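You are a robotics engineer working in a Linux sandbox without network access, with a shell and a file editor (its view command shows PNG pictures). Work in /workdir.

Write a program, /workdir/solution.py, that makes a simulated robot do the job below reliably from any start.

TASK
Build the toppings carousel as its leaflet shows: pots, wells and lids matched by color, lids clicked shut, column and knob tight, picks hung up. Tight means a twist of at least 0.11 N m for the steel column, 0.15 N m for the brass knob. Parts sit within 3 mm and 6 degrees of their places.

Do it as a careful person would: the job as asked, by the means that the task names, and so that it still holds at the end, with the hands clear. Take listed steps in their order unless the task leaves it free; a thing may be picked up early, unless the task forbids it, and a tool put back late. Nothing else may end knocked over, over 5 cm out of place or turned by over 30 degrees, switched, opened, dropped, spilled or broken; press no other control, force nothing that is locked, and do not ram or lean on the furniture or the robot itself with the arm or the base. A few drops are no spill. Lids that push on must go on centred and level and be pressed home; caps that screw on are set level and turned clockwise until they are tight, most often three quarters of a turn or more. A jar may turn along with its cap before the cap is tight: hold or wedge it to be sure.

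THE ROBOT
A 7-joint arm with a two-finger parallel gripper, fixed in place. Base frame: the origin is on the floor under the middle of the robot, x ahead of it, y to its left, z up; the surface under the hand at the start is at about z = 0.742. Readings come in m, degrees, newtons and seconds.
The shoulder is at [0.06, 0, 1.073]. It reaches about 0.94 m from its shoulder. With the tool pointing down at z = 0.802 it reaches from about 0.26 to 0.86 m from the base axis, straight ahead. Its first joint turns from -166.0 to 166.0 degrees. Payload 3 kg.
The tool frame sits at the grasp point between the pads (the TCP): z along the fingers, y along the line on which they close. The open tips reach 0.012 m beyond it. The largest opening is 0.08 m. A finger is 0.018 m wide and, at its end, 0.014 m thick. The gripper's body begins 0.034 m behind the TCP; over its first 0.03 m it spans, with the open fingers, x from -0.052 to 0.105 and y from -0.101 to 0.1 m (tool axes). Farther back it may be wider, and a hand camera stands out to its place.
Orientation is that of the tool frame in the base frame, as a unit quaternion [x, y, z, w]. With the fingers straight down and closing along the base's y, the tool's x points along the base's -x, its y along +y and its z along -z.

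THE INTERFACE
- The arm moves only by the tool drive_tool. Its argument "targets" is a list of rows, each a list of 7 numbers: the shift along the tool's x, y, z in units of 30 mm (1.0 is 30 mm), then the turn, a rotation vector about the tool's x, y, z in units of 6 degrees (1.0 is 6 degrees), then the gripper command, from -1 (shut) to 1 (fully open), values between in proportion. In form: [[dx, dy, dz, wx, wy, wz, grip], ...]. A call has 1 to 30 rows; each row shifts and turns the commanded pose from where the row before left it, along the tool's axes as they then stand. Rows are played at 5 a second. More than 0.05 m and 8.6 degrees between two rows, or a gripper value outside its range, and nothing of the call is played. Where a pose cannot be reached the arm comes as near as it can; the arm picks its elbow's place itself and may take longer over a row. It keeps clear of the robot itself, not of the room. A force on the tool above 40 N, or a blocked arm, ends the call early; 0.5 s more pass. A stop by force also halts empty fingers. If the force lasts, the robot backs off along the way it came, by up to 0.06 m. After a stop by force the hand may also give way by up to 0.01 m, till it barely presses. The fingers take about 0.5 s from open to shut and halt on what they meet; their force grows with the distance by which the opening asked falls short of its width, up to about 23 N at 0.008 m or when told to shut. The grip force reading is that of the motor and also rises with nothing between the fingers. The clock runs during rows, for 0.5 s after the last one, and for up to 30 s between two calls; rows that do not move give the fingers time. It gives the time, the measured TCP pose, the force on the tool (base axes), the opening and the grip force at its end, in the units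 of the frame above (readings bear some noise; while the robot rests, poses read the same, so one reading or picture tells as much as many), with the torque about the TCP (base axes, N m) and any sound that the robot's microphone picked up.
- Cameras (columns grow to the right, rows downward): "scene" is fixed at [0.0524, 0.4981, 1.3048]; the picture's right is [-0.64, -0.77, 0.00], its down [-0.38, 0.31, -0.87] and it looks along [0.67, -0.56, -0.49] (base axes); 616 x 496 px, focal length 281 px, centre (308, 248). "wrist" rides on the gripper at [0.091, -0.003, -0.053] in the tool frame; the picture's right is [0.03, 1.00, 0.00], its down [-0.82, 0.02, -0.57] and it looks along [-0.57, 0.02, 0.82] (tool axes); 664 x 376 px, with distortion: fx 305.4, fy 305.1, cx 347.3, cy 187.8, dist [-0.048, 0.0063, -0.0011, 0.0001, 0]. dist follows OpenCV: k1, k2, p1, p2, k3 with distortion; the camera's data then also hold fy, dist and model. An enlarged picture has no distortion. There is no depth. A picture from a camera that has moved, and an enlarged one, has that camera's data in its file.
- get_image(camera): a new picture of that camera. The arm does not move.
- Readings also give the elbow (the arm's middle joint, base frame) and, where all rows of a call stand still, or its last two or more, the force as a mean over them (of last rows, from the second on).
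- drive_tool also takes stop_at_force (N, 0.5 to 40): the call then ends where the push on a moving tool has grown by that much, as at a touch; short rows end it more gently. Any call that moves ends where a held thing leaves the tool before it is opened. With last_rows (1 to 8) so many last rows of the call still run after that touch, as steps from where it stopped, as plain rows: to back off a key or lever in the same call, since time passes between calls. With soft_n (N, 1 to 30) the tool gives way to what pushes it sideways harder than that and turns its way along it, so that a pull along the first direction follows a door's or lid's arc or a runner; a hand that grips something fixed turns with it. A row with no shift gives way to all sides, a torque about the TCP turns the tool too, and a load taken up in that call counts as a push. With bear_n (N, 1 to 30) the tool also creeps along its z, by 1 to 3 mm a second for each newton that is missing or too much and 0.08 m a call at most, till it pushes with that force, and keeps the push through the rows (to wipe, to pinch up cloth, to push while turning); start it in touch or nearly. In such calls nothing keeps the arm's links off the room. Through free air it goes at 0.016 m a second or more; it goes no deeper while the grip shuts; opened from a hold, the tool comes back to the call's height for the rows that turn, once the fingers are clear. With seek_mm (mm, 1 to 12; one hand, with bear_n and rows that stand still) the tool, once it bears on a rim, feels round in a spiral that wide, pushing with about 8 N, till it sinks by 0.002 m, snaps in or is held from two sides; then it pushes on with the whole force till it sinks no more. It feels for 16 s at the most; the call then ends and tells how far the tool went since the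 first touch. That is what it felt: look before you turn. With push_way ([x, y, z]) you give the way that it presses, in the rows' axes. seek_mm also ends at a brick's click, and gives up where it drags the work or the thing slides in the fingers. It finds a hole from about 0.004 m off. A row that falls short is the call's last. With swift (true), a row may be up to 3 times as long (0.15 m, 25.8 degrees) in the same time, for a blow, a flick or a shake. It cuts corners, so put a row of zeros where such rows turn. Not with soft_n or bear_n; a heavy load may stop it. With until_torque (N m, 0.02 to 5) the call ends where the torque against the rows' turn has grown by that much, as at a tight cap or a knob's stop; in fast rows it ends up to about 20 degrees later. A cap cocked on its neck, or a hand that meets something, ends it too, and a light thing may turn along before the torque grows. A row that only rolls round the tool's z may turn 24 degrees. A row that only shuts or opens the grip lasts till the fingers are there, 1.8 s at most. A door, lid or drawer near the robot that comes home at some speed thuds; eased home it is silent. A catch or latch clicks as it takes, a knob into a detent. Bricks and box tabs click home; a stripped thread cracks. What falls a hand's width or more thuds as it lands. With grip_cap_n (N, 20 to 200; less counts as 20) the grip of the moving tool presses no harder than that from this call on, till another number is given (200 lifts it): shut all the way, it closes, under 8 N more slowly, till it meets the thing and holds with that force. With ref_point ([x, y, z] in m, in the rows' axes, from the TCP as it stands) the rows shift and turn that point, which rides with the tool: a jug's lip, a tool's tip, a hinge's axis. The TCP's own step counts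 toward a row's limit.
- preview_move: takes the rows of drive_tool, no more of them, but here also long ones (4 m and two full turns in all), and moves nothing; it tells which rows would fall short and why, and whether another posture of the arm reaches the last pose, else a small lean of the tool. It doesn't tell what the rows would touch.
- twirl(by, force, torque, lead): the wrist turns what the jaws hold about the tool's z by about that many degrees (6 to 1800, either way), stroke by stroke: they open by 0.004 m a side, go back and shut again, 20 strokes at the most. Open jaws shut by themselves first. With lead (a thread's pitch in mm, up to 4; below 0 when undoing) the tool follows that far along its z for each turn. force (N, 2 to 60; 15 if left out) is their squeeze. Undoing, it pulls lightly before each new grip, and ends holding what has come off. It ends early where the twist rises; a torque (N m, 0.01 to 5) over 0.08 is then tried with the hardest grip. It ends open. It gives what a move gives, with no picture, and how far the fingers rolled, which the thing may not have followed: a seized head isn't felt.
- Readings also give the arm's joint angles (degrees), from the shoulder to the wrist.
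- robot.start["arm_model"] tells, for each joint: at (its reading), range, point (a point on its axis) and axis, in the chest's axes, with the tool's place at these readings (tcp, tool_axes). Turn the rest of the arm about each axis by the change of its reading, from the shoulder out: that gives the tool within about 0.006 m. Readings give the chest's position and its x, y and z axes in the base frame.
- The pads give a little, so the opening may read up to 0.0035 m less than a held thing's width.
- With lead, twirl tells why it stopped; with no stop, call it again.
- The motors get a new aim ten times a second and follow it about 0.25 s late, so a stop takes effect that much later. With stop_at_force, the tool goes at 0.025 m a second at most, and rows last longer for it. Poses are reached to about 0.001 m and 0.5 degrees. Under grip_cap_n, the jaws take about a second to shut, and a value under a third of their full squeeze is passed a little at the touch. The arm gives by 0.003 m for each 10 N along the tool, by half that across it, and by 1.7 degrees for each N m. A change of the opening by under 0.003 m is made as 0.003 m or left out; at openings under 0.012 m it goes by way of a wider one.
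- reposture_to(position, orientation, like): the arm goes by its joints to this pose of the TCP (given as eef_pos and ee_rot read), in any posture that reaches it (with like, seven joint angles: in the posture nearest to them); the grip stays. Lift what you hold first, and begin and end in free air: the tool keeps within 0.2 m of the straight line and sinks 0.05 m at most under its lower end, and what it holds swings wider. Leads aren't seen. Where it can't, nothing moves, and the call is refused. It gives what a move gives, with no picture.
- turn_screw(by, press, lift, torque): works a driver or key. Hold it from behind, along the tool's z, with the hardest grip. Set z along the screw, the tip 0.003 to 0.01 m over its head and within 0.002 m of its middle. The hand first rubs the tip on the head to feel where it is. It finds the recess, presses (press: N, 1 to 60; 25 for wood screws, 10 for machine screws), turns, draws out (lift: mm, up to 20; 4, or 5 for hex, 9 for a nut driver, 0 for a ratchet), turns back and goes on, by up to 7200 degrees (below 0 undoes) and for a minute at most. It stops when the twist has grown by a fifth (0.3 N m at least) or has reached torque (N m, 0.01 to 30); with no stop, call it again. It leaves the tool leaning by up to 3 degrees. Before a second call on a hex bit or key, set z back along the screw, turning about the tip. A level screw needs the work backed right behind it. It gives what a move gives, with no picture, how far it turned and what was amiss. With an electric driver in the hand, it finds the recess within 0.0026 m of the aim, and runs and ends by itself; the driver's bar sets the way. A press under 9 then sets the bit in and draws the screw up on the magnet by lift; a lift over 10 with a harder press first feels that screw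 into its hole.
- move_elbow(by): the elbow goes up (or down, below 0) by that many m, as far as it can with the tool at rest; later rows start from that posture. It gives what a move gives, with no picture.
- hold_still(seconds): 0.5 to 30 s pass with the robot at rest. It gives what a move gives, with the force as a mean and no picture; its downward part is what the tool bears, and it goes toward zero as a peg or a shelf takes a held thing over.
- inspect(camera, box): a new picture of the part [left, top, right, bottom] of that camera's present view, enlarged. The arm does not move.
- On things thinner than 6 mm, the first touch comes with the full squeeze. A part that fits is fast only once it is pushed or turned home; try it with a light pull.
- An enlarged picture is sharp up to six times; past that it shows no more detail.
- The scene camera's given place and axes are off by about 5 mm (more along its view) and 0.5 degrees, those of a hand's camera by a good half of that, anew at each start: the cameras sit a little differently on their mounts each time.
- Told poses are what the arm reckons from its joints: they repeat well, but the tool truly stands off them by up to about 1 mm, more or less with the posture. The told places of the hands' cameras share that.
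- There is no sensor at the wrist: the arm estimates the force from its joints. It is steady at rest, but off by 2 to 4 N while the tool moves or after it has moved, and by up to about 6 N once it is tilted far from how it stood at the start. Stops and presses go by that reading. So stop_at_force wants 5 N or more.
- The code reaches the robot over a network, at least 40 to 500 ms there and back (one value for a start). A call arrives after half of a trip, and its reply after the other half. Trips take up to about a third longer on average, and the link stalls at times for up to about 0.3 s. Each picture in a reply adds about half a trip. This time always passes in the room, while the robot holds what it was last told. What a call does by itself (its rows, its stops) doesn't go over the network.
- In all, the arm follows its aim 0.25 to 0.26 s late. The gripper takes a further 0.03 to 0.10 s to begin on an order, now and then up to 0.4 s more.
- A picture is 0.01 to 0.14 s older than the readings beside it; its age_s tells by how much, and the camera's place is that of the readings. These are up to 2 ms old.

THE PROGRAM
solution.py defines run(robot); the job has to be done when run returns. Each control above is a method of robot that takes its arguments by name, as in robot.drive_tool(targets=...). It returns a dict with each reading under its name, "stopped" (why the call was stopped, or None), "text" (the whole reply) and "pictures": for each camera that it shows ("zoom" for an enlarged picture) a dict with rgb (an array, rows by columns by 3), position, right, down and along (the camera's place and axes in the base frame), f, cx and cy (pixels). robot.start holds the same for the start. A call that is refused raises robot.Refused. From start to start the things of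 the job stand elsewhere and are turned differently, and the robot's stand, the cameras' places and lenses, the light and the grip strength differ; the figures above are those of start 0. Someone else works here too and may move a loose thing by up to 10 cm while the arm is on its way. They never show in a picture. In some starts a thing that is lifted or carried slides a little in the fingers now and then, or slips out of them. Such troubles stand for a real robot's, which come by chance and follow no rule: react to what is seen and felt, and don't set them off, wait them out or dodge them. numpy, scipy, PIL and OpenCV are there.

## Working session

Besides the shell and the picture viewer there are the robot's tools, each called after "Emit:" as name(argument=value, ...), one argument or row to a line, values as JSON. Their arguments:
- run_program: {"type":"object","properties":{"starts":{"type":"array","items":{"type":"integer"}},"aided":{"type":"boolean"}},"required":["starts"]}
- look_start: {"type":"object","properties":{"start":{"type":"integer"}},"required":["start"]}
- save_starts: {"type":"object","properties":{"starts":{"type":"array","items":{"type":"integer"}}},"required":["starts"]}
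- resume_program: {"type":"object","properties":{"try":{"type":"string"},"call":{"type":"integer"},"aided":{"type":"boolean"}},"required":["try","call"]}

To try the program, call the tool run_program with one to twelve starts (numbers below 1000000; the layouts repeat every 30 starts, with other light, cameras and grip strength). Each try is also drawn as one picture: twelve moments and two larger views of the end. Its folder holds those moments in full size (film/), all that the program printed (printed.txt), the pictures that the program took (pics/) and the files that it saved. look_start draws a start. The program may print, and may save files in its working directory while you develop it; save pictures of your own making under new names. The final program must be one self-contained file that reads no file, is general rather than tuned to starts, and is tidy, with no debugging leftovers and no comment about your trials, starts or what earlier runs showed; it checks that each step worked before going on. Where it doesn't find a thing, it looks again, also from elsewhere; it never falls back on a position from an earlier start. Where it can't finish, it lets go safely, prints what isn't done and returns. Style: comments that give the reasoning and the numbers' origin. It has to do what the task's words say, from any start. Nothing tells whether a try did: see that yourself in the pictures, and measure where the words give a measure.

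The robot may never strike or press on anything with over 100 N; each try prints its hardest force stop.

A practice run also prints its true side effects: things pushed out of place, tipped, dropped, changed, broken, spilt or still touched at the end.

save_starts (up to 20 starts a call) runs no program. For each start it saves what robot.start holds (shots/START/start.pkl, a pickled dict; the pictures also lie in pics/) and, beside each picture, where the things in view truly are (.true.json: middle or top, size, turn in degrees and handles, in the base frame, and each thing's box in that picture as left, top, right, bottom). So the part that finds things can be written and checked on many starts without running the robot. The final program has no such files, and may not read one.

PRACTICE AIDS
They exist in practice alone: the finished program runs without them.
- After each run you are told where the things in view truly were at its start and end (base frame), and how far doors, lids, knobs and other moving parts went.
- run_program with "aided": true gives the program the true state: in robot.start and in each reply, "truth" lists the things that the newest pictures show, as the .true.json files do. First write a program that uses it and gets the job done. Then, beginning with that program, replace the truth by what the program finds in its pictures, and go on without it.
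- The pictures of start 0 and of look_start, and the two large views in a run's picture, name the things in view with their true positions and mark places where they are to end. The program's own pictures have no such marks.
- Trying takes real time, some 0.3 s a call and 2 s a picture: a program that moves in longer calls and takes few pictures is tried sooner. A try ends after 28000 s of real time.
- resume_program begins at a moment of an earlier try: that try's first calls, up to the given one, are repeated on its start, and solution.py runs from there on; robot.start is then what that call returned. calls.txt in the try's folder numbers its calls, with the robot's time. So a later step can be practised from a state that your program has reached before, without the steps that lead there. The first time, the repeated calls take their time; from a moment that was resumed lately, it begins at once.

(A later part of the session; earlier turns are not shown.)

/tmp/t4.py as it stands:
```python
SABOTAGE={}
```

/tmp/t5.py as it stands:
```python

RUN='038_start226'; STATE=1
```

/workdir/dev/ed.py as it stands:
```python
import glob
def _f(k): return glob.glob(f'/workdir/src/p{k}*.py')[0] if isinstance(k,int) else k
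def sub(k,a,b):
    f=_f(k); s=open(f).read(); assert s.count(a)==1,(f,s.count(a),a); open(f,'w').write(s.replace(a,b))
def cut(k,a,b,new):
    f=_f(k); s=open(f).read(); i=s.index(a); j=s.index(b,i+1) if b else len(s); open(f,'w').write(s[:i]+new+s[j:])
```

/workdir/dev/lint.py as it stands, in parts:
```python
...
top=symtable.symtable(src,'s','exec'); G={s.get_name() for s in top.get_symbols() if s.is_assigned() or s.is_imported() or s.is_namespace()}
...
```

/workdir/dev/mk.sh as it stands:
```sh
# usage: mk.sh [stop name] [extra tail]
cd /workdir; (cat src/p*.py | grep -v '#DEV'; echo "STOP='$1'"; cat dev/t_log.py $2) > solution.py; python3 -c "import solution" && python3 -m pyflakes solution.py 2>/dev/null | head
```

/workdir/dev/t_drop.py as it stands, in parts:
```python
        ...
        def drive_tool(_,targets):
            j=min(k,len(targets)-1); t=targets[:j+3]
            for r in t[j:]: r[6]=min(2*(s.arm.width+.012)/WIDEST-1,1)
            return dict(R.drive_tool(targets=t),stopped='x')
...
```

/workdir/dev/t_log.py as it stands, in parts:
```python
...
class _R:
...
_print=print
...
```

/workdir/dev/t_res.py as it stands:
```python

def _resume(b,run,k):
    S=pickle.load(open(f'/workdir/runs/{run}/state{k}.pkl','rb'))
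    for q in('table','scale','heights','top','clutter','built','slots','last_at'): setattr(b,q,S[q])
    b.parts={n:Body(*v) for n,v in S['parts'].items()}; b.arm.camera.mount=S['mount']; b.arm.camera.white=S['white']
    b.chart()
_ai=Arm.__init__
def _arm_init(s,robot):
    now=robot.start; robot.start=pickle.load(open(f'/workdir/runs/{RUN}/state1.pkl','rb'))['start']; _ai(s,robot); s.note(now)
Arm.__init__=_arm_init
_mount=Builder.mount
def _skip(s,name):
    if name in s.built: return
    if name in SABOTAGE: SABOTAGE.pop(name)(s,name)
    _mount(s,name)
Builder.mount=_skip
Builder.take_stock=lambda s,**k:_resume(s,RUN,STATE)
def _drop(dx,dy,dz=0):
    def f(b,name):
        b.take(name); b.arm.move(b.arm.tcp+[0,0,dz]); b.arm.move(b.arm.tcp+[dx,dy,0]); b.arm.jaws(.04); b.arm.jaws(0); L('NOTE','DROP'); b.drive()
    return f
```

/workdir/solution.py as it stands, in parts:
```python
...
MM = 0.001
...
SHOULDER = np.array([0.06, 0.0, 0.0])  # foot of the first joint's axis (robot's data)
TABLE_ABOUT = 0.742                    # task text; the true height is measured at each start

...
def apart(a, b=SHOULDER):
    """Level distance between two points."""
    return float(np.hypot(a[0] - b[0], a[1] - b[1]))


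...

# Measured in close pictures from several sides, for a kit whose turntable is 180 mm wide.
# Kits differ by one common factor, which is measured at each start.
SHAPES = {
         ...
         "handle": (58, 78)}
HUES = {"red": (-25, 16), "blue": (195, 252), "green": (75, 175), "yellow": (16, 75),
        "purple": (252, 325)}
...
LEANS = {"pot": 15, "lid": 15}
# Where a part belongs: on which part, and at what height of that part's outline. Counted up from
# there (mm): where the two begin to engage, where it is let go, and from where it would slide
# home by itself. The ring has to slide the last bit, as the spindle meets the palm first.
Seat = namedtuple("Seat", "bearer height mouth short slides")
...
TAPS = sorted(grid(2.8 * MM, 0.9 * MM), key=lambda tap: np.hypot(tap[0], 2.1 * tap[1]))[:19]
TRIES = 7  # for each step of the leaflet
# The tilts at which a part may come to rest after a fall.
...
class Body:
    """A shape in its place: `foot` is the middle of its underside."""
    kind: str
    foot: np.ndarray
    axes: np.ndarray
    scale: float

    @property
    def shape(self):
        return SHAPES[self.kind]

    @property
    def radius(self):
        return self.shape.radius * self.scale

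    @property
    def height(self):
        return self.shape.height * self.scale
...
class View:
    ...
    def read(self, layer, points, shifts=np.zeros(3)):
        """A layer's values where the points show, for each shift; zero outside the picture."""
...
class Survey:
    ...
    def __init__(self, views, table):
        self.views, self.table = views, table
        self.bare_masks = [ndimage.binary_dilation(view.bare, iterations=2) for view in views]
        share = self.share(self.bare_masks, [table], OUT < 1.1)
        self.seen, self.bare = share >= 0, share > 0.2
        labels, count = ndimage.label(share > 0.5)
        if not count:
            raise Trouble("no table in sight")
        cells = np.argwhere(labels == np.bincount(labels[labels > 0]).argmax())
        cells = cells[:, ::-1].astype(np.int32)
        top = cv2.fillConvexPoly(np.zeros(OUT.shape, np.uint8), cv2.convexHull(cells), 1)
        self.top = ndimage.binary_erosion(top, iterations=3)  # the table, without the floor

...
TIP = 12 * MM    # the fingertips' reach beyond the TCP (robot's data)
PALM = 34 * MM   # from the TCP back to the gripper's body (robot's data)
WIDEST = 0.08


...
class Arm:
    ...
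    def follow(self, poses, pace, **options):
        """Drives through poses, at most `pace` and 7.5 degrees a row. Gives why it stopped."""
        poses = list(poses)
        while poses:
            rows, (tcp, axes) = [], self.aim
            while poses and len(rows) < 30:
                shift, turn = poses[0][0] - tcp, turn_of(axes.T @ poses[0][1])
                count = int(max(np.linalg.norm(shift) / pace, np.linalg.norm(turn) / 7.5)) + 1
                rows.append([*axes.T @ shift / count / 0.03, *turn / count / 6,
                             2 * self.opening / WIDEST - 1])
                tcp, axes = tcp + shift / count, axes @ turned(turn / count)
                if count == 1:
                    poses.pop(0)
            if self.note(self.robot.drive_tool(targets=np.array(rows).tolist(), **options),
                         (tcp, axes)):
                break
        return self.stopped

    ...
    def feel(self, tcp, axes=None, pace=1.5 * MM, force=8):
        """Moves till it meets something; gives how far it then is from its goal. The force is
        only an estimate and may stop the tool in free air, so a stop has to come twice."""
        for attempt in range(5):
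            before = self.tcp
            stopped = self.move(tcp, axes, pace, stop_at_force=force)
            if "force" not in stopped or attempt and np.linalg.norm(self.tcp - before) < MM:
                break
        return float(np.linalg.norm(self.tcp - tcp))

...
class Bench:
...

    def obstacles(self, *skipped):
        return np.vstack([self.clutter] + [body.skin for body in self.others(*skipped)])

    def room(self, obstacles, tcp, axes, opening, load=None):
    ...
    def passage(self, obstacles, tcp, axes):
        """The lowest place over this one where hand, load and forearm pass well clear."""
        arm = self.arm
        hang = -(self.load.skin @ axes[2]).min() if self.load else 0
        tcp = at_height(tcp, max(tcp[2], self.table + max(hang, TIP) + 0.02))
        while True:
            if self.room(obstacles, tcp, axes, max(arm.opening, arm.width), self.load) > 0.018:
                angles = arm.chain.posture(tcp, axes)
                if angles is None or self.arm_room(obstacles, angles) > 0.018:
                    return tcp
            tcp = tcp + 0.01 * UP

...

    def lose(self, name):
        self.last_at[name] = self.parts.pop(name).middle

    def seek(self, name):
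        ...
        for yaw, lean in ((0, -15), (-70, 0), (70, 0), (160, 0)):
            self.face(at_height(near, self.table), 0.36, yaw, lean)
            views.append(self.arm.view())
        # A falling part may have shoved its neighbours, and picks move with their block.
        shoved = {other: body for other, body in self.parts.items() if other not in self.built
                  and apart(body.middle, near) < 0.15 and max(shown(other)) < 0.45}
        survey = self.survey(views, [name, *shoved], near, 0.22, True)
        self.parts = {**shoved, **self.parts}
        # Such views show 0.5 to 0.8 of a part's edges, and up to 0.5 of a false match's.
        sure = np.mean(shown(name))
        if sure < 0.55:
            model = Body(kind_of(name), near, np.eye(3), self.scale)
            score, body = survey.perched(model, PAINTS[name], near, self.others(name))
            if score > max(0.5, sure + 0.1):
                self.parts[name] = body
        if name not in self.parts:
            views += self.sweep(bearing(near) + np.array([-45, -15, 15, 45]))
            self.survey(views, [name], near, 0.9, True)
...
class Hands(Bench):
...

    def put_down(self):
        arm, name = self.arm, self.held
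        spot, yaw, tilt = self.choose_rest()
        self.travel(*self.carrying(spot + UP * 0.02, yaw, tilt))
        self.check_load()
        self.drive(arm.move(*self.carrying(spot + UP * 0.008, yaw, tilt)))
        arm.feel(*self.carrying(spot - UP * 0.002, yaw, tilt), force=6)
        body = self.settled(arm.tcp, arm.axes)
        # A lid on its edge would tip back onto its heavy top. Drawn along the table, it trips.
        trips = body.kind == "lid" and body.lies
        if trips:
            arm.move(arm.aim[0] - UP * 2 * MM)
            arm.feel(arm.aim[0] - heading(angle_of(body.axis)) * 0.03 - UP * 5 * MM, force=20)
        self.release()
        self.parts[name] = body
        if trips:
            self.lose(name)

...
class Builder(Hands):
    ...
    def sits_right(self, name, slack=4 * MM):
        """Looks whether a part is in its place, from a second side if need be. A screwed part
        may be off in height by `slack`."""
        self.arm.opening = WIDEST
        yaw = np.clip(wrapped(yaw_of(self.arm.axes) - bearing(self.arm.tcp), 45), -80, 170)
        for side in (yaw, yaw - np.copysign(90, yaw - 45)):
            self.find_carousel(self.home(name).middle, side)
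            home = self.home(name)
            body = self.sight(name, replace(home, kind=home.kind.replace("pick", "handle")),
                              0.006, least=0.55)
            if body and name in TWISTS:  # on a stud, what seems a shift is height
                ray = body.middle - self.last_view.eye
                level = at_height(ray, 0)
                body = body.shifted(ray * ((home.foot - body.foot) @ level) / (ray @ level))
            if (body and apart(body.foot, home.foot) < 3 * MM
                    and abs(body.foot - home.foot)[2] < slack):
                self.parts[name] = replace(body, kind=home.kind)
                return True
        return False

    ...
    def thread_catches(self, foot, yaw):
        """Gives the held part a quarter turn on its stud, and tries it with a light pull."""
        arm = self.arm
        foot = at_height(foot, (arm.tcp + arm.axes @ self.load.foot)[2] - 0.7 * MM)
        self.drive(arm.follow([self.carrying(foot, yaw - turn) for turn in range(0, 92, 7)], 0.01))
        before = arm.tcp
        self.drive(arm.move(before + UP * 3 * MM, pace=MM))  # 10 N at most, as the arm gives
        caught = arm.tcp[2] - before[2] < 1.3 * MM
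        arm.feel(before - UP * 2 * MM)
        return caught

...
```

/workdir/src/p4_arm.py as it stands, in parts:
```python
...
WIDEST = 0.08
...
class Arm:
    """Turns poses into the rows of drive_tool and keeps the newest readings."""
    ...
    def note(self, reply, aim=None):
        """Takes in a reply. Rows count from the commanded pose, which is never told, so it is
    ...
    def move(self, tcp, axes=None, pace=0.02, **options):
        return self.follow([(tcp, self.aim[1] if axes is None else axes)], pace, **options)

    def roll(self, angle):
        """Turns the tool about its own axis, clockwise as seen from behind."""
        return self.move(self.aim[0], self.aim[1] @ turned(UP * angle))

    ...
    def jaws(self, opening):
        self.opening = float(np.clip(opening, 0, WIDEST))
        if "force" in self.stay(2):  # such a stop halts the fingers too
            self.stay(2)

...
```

Emit:
resume_program(
  try="038_start226",
  call=641,
  aided=true,
)

```text
start 226: the program ran to its end; ended at 1348 s after 102 calls; force stops 0; side effects: the hand isn't clear of carousel knob; picture: runs/040_start226/film.png
truly, at the start (base frame, m): carousel base middle [0.597, -0.314, 0.774], turned -110.0 degrees; brass ring middle [0.513, -0.369, 0.746], turned 60.0 degrees; bamboo turntable middle [0.896, -0.207, 0.756], turned 136.0 degrees; pick hanger middle [0.41, -0.459, 0.748], turned -109.0 degrees; red topping pot middle [0.777, -0.097, 0.764], turned -88.0 degrees; blue topping pot middle [0.717, -0.109, 0.764], turned -156.0 degrees; green topping pot middle [0.554, -0.057, 0.764], turned -99.0 degrees; yellow topping pot middle [0.758, 0.045, 0.764], turned -180.0 degrees; purple topping pot middle [0.63, -0.155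, 0.764], turned 55.0 degrees; fruit pick middle [0.564, -0.562, 0.786], turned -166.0 degrees; steel column middle [0.683, -0.364, 0.792], turned 89.0 degrees; brass knob middle [0.753, -0.349, 0.752], turned 110.0 degrees; red pot lid middle [0.462, -0.648, 0.747], turned -142.0 degrees; blue pot lid middle [0.415, -0.208, 0.747], turned -84.0 degrees; green pot lid middle [0.355, -0.312, 0.747], turned 49.0 degrees; yellow pot lid middle [0.493, -0.195, 0.747], turned -175.0 degrees
truly, at the end (base frame, m): bamboo turntable middle [0.597, -0.313, 0.782], turned 115.0 degrees; pick hanger middle [0.597, -0.314, 0.883], turned -94.0 degrees; red topping pot middle [0.648, -0.291, 0.796], turned -175.0 degrees; blue topping pot middle [0.591, -0.259, 0.796], turned -140.0 degrees; green topping pot middle [0.544, -0.303, 0.796], turned -60.0 degrees; yellow topping pot middle [0.57, -0.361, 0.796], turned -171.0 degrees; purple topping pot middle [0.634, -0.354, 0.796], turned -122.0 degrees; fruit pick middle [0.593, -0.484, 0.786], turned 115.0 degrees; fruit pick middle [0.578, -0.523, 0.786], turned -79.0 degrees; fruit pick middle [0.564, -0.562, 0.786], turned -166.0 degrees; steel column middle [0.597, -0.314, 0.849], turned 147.0 degrees; brass knob middle [0.597, -0.314, 0.902], turned -105.0 degrees; red pot lid middle [0.648, -0.291, 0.817], turned -58.0 degrees; blue pot lid middle [0.591, -0.259, 0.817], turned 177.0 degrees; green pot lid middle [0.544, -0.303, 0.817], turned 72.0 degrees; yellow pot lid middle [0.57, -0.361, 0.817], turned -116.0 degrees
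open 0.10:4 0.15:- 0.20:9 0.25:- 0.30:- 0.35:- 0.40:- 0.50:- 0.60:- 0.70:- 0.80:- [[-103.0], [147.0], []]
shut 0.10:14 0.15:2 0.20:- 0.25:23 0.30:- 0.35:- 0.40:23 0.50:- 0.60:- 0.70:- 0.80:- [[-105.0], [147.0], []]
```

```bash
cd /workdir && cat > /tmp/t6.py <<'E'
def run(robot):
    a=Arm(_R(robot)); w=a.opening=a.width
    def yaws():
        T=robot.get_image(camera='wrist')['truth']; return [[t['yaw'] for t in T if t['name']==n] for n in('brass knob','steel column')]
    home=a.aim
    for step in (3,15):
      for shut in (0,1):
        o=[]; q=.2+.15*shut
        for i in range(12):
            a.jaws(w); a.move(*home); a.roll(4)
            a.jaws(0 if shut else w)
            b=a.reply['torque'][2]
            st=a.note(robot.drive_tool(targets=[[0,0,0,0,0,step/6,2*a.opening/WIDEST-1]]*(12 if step<5 else 4),until_torque=max(q-b,.02)))
            o.append('%.2f%s'%(q,'^' if st else 'v')); q+=(.05 if i<4 else .025)*(1 if st else -1)
        _print(step,'shut' if shut else 'open',' '.join(o),yaws())
    a.jaws(w)
E
bash dev/mk.sh "" "/tmp/t5.py dev/t_res.py /tmp/t4.py /tmp/t6.py"
```

```text
(no output)
```

Emit:
resume_program(
  try="038_start226",
  call=641,
  aided=true,
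)

```text
start 226: the program ran to its end; ended at 1576 s after 245 calls; force stops 0; side effects: the hand isn't clear of carousel knob; picture: runs/041_start226/film.png
truly, at the start (base frame, m): carousel base middle [0.597, -0.314, 0.774], turned -110.0 degrees; brass ring middle [0.513, -0.369, 0.746], turned 60.0 degrees; bamboo turntable middle [0.896, -0.207, 0.756], turned 136.0 degrees; pick hanger middle [0.41, -0.459, 0.748], turned -109.0 degrees; red topping pot middle [0.777, -0.097, 0.764], turned -88.0 degrees; blue topping pot middle [0.717, -0.109, 0.764], turned -156.0 degrees; green topping pot middle [0.554, -0.057, 0.764], turned -99.0 degrees; yellow topping pot middle [0.758, 0.045, 0.764], turned -180.0 degrees; purple topping pot middle [0.63, -0.155, 0.764], turned 55.0 degrees; fruit pick middle [0.564, -0.562, 0.786], turned -166.0 degrees; steel column middle [0.683, -0.364, 0.792], turned 89.0 degrees; brass knob middle [0.753, -0.349, 0.752], turned 110.0 degrees; red pot lid middle [0.462, -0.648, 0.747], turned -142.0 degrees; blue pot lid middle [0.415, -0.208, 0.747], turned -84.0 degrees; green pot lid middle [0.355, -0.312, 0.747], turned 49.0 degrees; yellow pot lid middle [0.493, -0.195, 0.747], turned -175.0 degrees
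truly, at the end (base frame, m): bamboo turntable middle [0.597, -0.312, 0.782], turned 114.0 degrees; pick hanger middle [0.598, -0.313, 0.883], turned -95.0 degrees; red topping pot middle [0.649, -0.291, 0.796], turned -176.0 degrees; blue topping pot middle [0.592, -0.259, 0.796], turned -141.0 degrees; green topping pot middle [0.544, -0.301, 0.796], turned -61.0 degrees; yellow topping pot middle [0.57, -0.36, 0.796], turned -172.0 degrees; purple topping pot middle [0.634, -0.354, 0.796], turned -123.0 degrees; fruit pick middle [0.578, -0.523, 0.786], turned -79.0 degrees; fruit pick middle [0.564, -0.562, 0.786], turned -166.0 degrees; steel column middle [0.598, -0.314, 0.849], turned 146.0 degrees; brass knob middle [0.598, -0.314, 0.902], turned -108.0 degrees; red pot lid middle [0.649, -0.291, 0.817], turned -59.0 degrees; blue pot lid middle [0.592, -0.259, 0.817], turned 176.0 degrees; green pot lid middle [0.544, -0.301, 0.817], turned 71.0 degrees; yellow pot lid middle [0.57, -0.36, 0.817], turned -117.0 degrees; purple pot lid middle [0.634, -0.354, 0.817], turned 80.0 degrees
3 open 0.20v 0.15v 0.10v 0.05^ 0.10^ 0.13v 0.10^ 0.13v 0.10v 0.08^ 0.10^ 0.13v [[-103.0], [147.0]]
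3 shut 0.35^ 0.40v 0.35v 0.30^ 0.35v 0.32v 0.30v 0.27^ 0.30v 0.27^ 0.30v 0.27^ [[-106.0], [147.0]]
15 open 0.20v 0.15v 0.10v 0.05v 0.00^ 0.03^ 0.05v 0.03^ 0.05^ 0.08v 0.05^ 0.08^ [[-106.0], [147.0]]
15 shut 0.35v 0.30^ 0.35v 0.30v 0.25v 0.23^ 0.25^ 0.28v 0.25^ 0.28v 0.25^ 0.28v [[-108.0], [146.0]]
```

```bash
cd /workdir && cat > /tmp/t6.py <<'E'
def run(robot):
    a=Arm(_R(robot)); w=a.opening=a.width
    def yaws():
        T=robot.get_image(camera='wrist')['truth']; return [[t['yaw'] for t in T if t['name']==n] for n in('brass knob','steel column','carousel base')]
    home=a.aim; _print(yaws(),w)
    for i in range(3):
        a.roll(-30); a.jaws(0); a.roll(30); a.jaws(w); _print(yaws())
    a.roll(-30); home=a.aim
    for shut in (0,1):
        o=[]; q=.1+.15*shut
        for i in range(10):
            a.jaws(w); a.move(*home); a.roll(4)
            a.jaws(0 if shut else w)
            b=a.reply['torque'][2]
            st=a.note(robot.drive_tool(targets=[[0,0,0,0,0,1,2*a.opening/WIDEST-1]]*7,until_torque=max(q-b,.02)))
            o.append('%.2f%s'%(q,'^' if st else 'v')); q+=(.05 if i<4 else .025)*(1 if st else -1)
        _print('shut' if shut else 'open',' '.join(o),yaws())
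    a.jaws(w)
E
cat > /tmp/t5.py <<'E'

RUN='038_start200'; STATE=1
E
bash dev/mk.sh "" "/tmp/t5.py dev/t_res.py /tmp/t4.py /tmp/t6.py"; grep "twirl\|NOTE T\|DONE col" runs/038_start200/log.txt | head -9 | cut -c1-150
```

```text
 362    c177 twirl  [533.  159.6 876.4] w26.1 F [-0.5  1.3  1.5]   1020.0
 370 NOTE T0.01
 373 NOTE T-0.03
 377 NOTE T-0.03
 400    c189 twirl  [532.9 160.2 876.3] w26.1 F [1.1 0.9 0.9] the twist at the wrist rose to the torque asked for  113.0
 405 NOTE T0.19
 408 NOTE T0.13
 411 NOTE T0.14
 414 DONE column call 202 j [ -4  -9  16 138   3  50 -82]
```

Emit:
resume_program(
  try="038_start200",
  call=199,
  aided=true,
)

```text
start 200: the program ran to its end; ended at 563 s after 120 calls; force stops 0; side effects: the hand isn't clear of carousel post; picture: runs/042_start200/film.png
truly, at the start (base frame, m): carousel base middle [0.533, 0.16, 0.779], turned -9.0 degrees; brass ring middle [0.575, -0.098, 0.752], turned -68.0 degrees; bamboo turntable middle [0.754, 0.295, 0.761], turned -56.0 degrees; pick hanger middle [0.525, -0.023, 0.754], turned -39.0 degrees; red topping pot middle [0.582, 0.41, 0.77], turned 104.0 degrees; blue topping pot middle [0.581, 0.273, 0.77], turned 75.0 degrees; green topping pot middle [0.39, 0.454, 0.77], turned 95.0 degrees; yellow topping pot middle [0.475, 0.252, 0.77], turned 42.0 degrees; purple topping pot middle [0.509, 0.363, 0.77], turned 77.0 degrees; fruit pick middle [0.776, -0.055, 0.791], turned 133.0 degrees; fruit pick middle [0.764, -0.095, 0.791], turned -114.0 degrees; fruit pick middle [0.751, -0.135, 0.791], turned -73.0 degrees; steel column middle [0.75, 0.091, 0.798], turned 120.0 degrees; brass knob middle [0.63, 0.054, 0.757], turned 87.0 degrees; red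 pot lid middle [0.618, -0.047, 0.752], turned 105.0 degrees; blue pot lid middle [0.587, -0.245, 0.752], turned 43.0 degrees
truly, at the end (base frame, m): bamboo turntable middle [0.533, 0.16, 0.787], turned -74.0 degrees; pick hanger middle [0.525, -0.023, 0.754], turned -39.0 degrees; red topping pot middle [0.582, 0.41, 0.77], turned 104.0 degrees; blue topping pot middle [0.581, 0.273, 0.77], turned 75.0 degrees; green topping pot middle [0.39, 0.454, 0.77], turned 95.0 degrees; yellow topping pot middle [0.44, 0.339, 0.77], turned 43.0 degrees; purple topping pot middle [0.509, 0.363, 0.77], turned 77.0 degrees; steel column middle [0.533, 0.16, 0.854], turned -12.0 degrees; brass knob middle [0.63, 0.054, 0.757], turned 87.0 degrees; yellow pot lid middle [0.681, 0.152, 0.752], turned -76.0 degrees; purple pot lid middle [0.49, -0.087, 0.752], turned -80.0 degrees; steel post middle [0.498, 0.519, 0.789], turned 58.0 degrees; carousel leaflet middle [0.972, 0.132, 0.879], turned -87.0 degrees
[[87.0], [-11.0], [-10.0]] 0.0248
[[87.0], [-12.0], [-10.0]]
[[87.0], [-12.0], [-10.0]]
[[87.0], [-12.0], [-10.0]]
open 0.10^ 0.15v 0.10^ 0.15v 0.10^ 0.13^ 0.15v 0.13v 0.10^ 0.13^ [[87.0], [-12.0], [-10.0]]
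shut 0.25^ 0.30^ 0.35^ 0.40^ 0.45v 0.42^ 0.45v 0.42^ 0.45v 0.42v [[87.0], [-12.0], [-10.0]]
```

```bash
cd /workdir && python3 - <<'E'
exec(open('/workdir/dev/ed.py').read())
sub(4,'''PALM = 34 * MM   # from the TCP back to the gripper's body (robot's data)
WIDEST = 0.08
''','''WIDEST = 0.08    # the jaws' largest opening (robot's data)
''')
sub(3,'''self.seen, self.bare = share >= 0, share > 0.2''','''self.bare = share > 0.2  # things hide a spot from most sides, so a few views are enough''')
sub(1,'''# task text; the true height is measured at each start''','''# task text; the camera measures the true height''')
sub(1,'''# Measured in close pictures from several sides, for a kit whose turntable is 180 mm wide.
# Kits differ by one common factor, which is measured at each start.''','''# The parts' proportions, traced from close pictures, for a kit whose turntable is 180 mm wide.
# Kits differ in size by one common factor, which the camera measures.''')
sub(1,'''HUES = {"red"''','''# Each paint's range of hue, wide enough to reach about halfway to the next paint.
HUES = {"red"''')
sub(1,'''# Where a part belongs: on which part, and at what height of that part's outline. Counted up from
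# there (mm): where the two begin to engage, where it is let go, and from where it would slide
# home by itself. The ring has to slide the last bit, as the spindle meets the palm first.''','''# Where a part belongs, as the outlines fit together: on which part, and at what height of it.
# Counted up from there (mm): where the two begin to engage, where it is let go, and from where it
# would slide home by itself. The ring has to slide the last bit, as the spindle meets the palm.''')
sub(1,'''TRIES = 7  # for each step of the leaflet''','''TRIES = 7  # for each step of the leaflet; putting one fall right may use up three''')
sub(4,'''        """Drives through poses, at most `pace` and 7.5 degrees a row. Gives why it stopped."""''','''        """Drives through poses, at most `pace` a row. Gives why it stopped.

        A call takes 30 rows of under 8.6 degrees, in units of 30 mm and 6 degrees (robot's data).
        """''')
sub(4,'''        only an estimate and may stop the tool in free air, so a stop has to come twice."""''','''        only an estimate, off by 4 to 6 N (robot's data), so a stop has to come twice."""''')
sub(5,'''        # Such views show 0.5 to 0.8 of a part's edges, and up to 0.5 of a false match's.
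''','''        # Where barely half of the edges match, it may be chance: then it may lie on other parts.
''')
sub(5,'''        """The lowest place over this one where hand, load and forearm pass well clear."""''','''        """The lowest place over this one where hand, load and forearm pass 18 mm clear: the
        height map is good to 10 mm, and the arm cuts corners."""''')
sub(5,'''    def lose(self, name):
''','''    def lose(self, name):
        """Notes that a part has to be looked for."""
''')
sub(5,'''    def obstacles(self, *skipped):
''','''    def obstacles(self, *skipped):
        """Points all over what stands on the table, but for these parts."""
''')
sub(6,'''    def put_down(self):
''','''    def put_down(self):
        """Sets the held part on a free spot of the table, by touch."""
''')
sub(6,'''        # A lid on its edge would tip back onto its heavy top. Drawn along the table, it trips.
''','''        # A lid on its edge would tip back onto its heavy top. Pressed on with about 7 N and drawn
        # along the table, it trips the other way, and its middle sinks by 5 mm.
''')
sub(7,'''        """Gives the held part a quarter turn on its stud, and tries it with a light pull."""''','''        """Gives the held part a quarter turn on its stud, and tries it with a light pull:
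        a loose part would follow the hand by more than half the way."""''')
sub(7,'''apart(body.foot, home.foot) < 3 * MM
''','''apart(body.foot, home.foot) < 3 * MM  # task text
''')
sub(7,'''    @property
    def left(self):
''','''    # ---- the whole

    @property
    def left(self):
''')
sub(7,'''def run(robot):
''','''def run(robot):
    """Builds the carousel, takes the hand away and tells what, if anything, is not done."""
''')
E
cat src/p*.py | grep -v '#DEV' > solution.py; python3 dev/lint.py solution.py; python3 -c "import solution"; grep -n -i "start\b\|trial\|debug\|open(\|pickle\|truth" solution.py; mkdir -p old/v6; cp src/*.py solution.py old/v6/
```

```text
unused globals ['run']
unread attrs set()
long []
816:    def __init__(self, start):
817:        model, chest = start["arm_model"], np.array(start["chest axes"])
819:        self.points = start["chest position"] + np.array(model["point"]) @ chest
821:        self.tcp = np.array(start["eef_pos"])
822:        self.tool = Rotation.from_quat(start["ee_rot"]).as_matrix()
871:        self.robot, self.chain = robot, Chain(robot.start)
874:        self.note(robot.start)
875:        self.lens = robot.start["pictures"]["wrist"]
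1692:        offers, rolls = [], (0, 30, 60, 91) if name in TWISTS else [0]  # to start a thread
```

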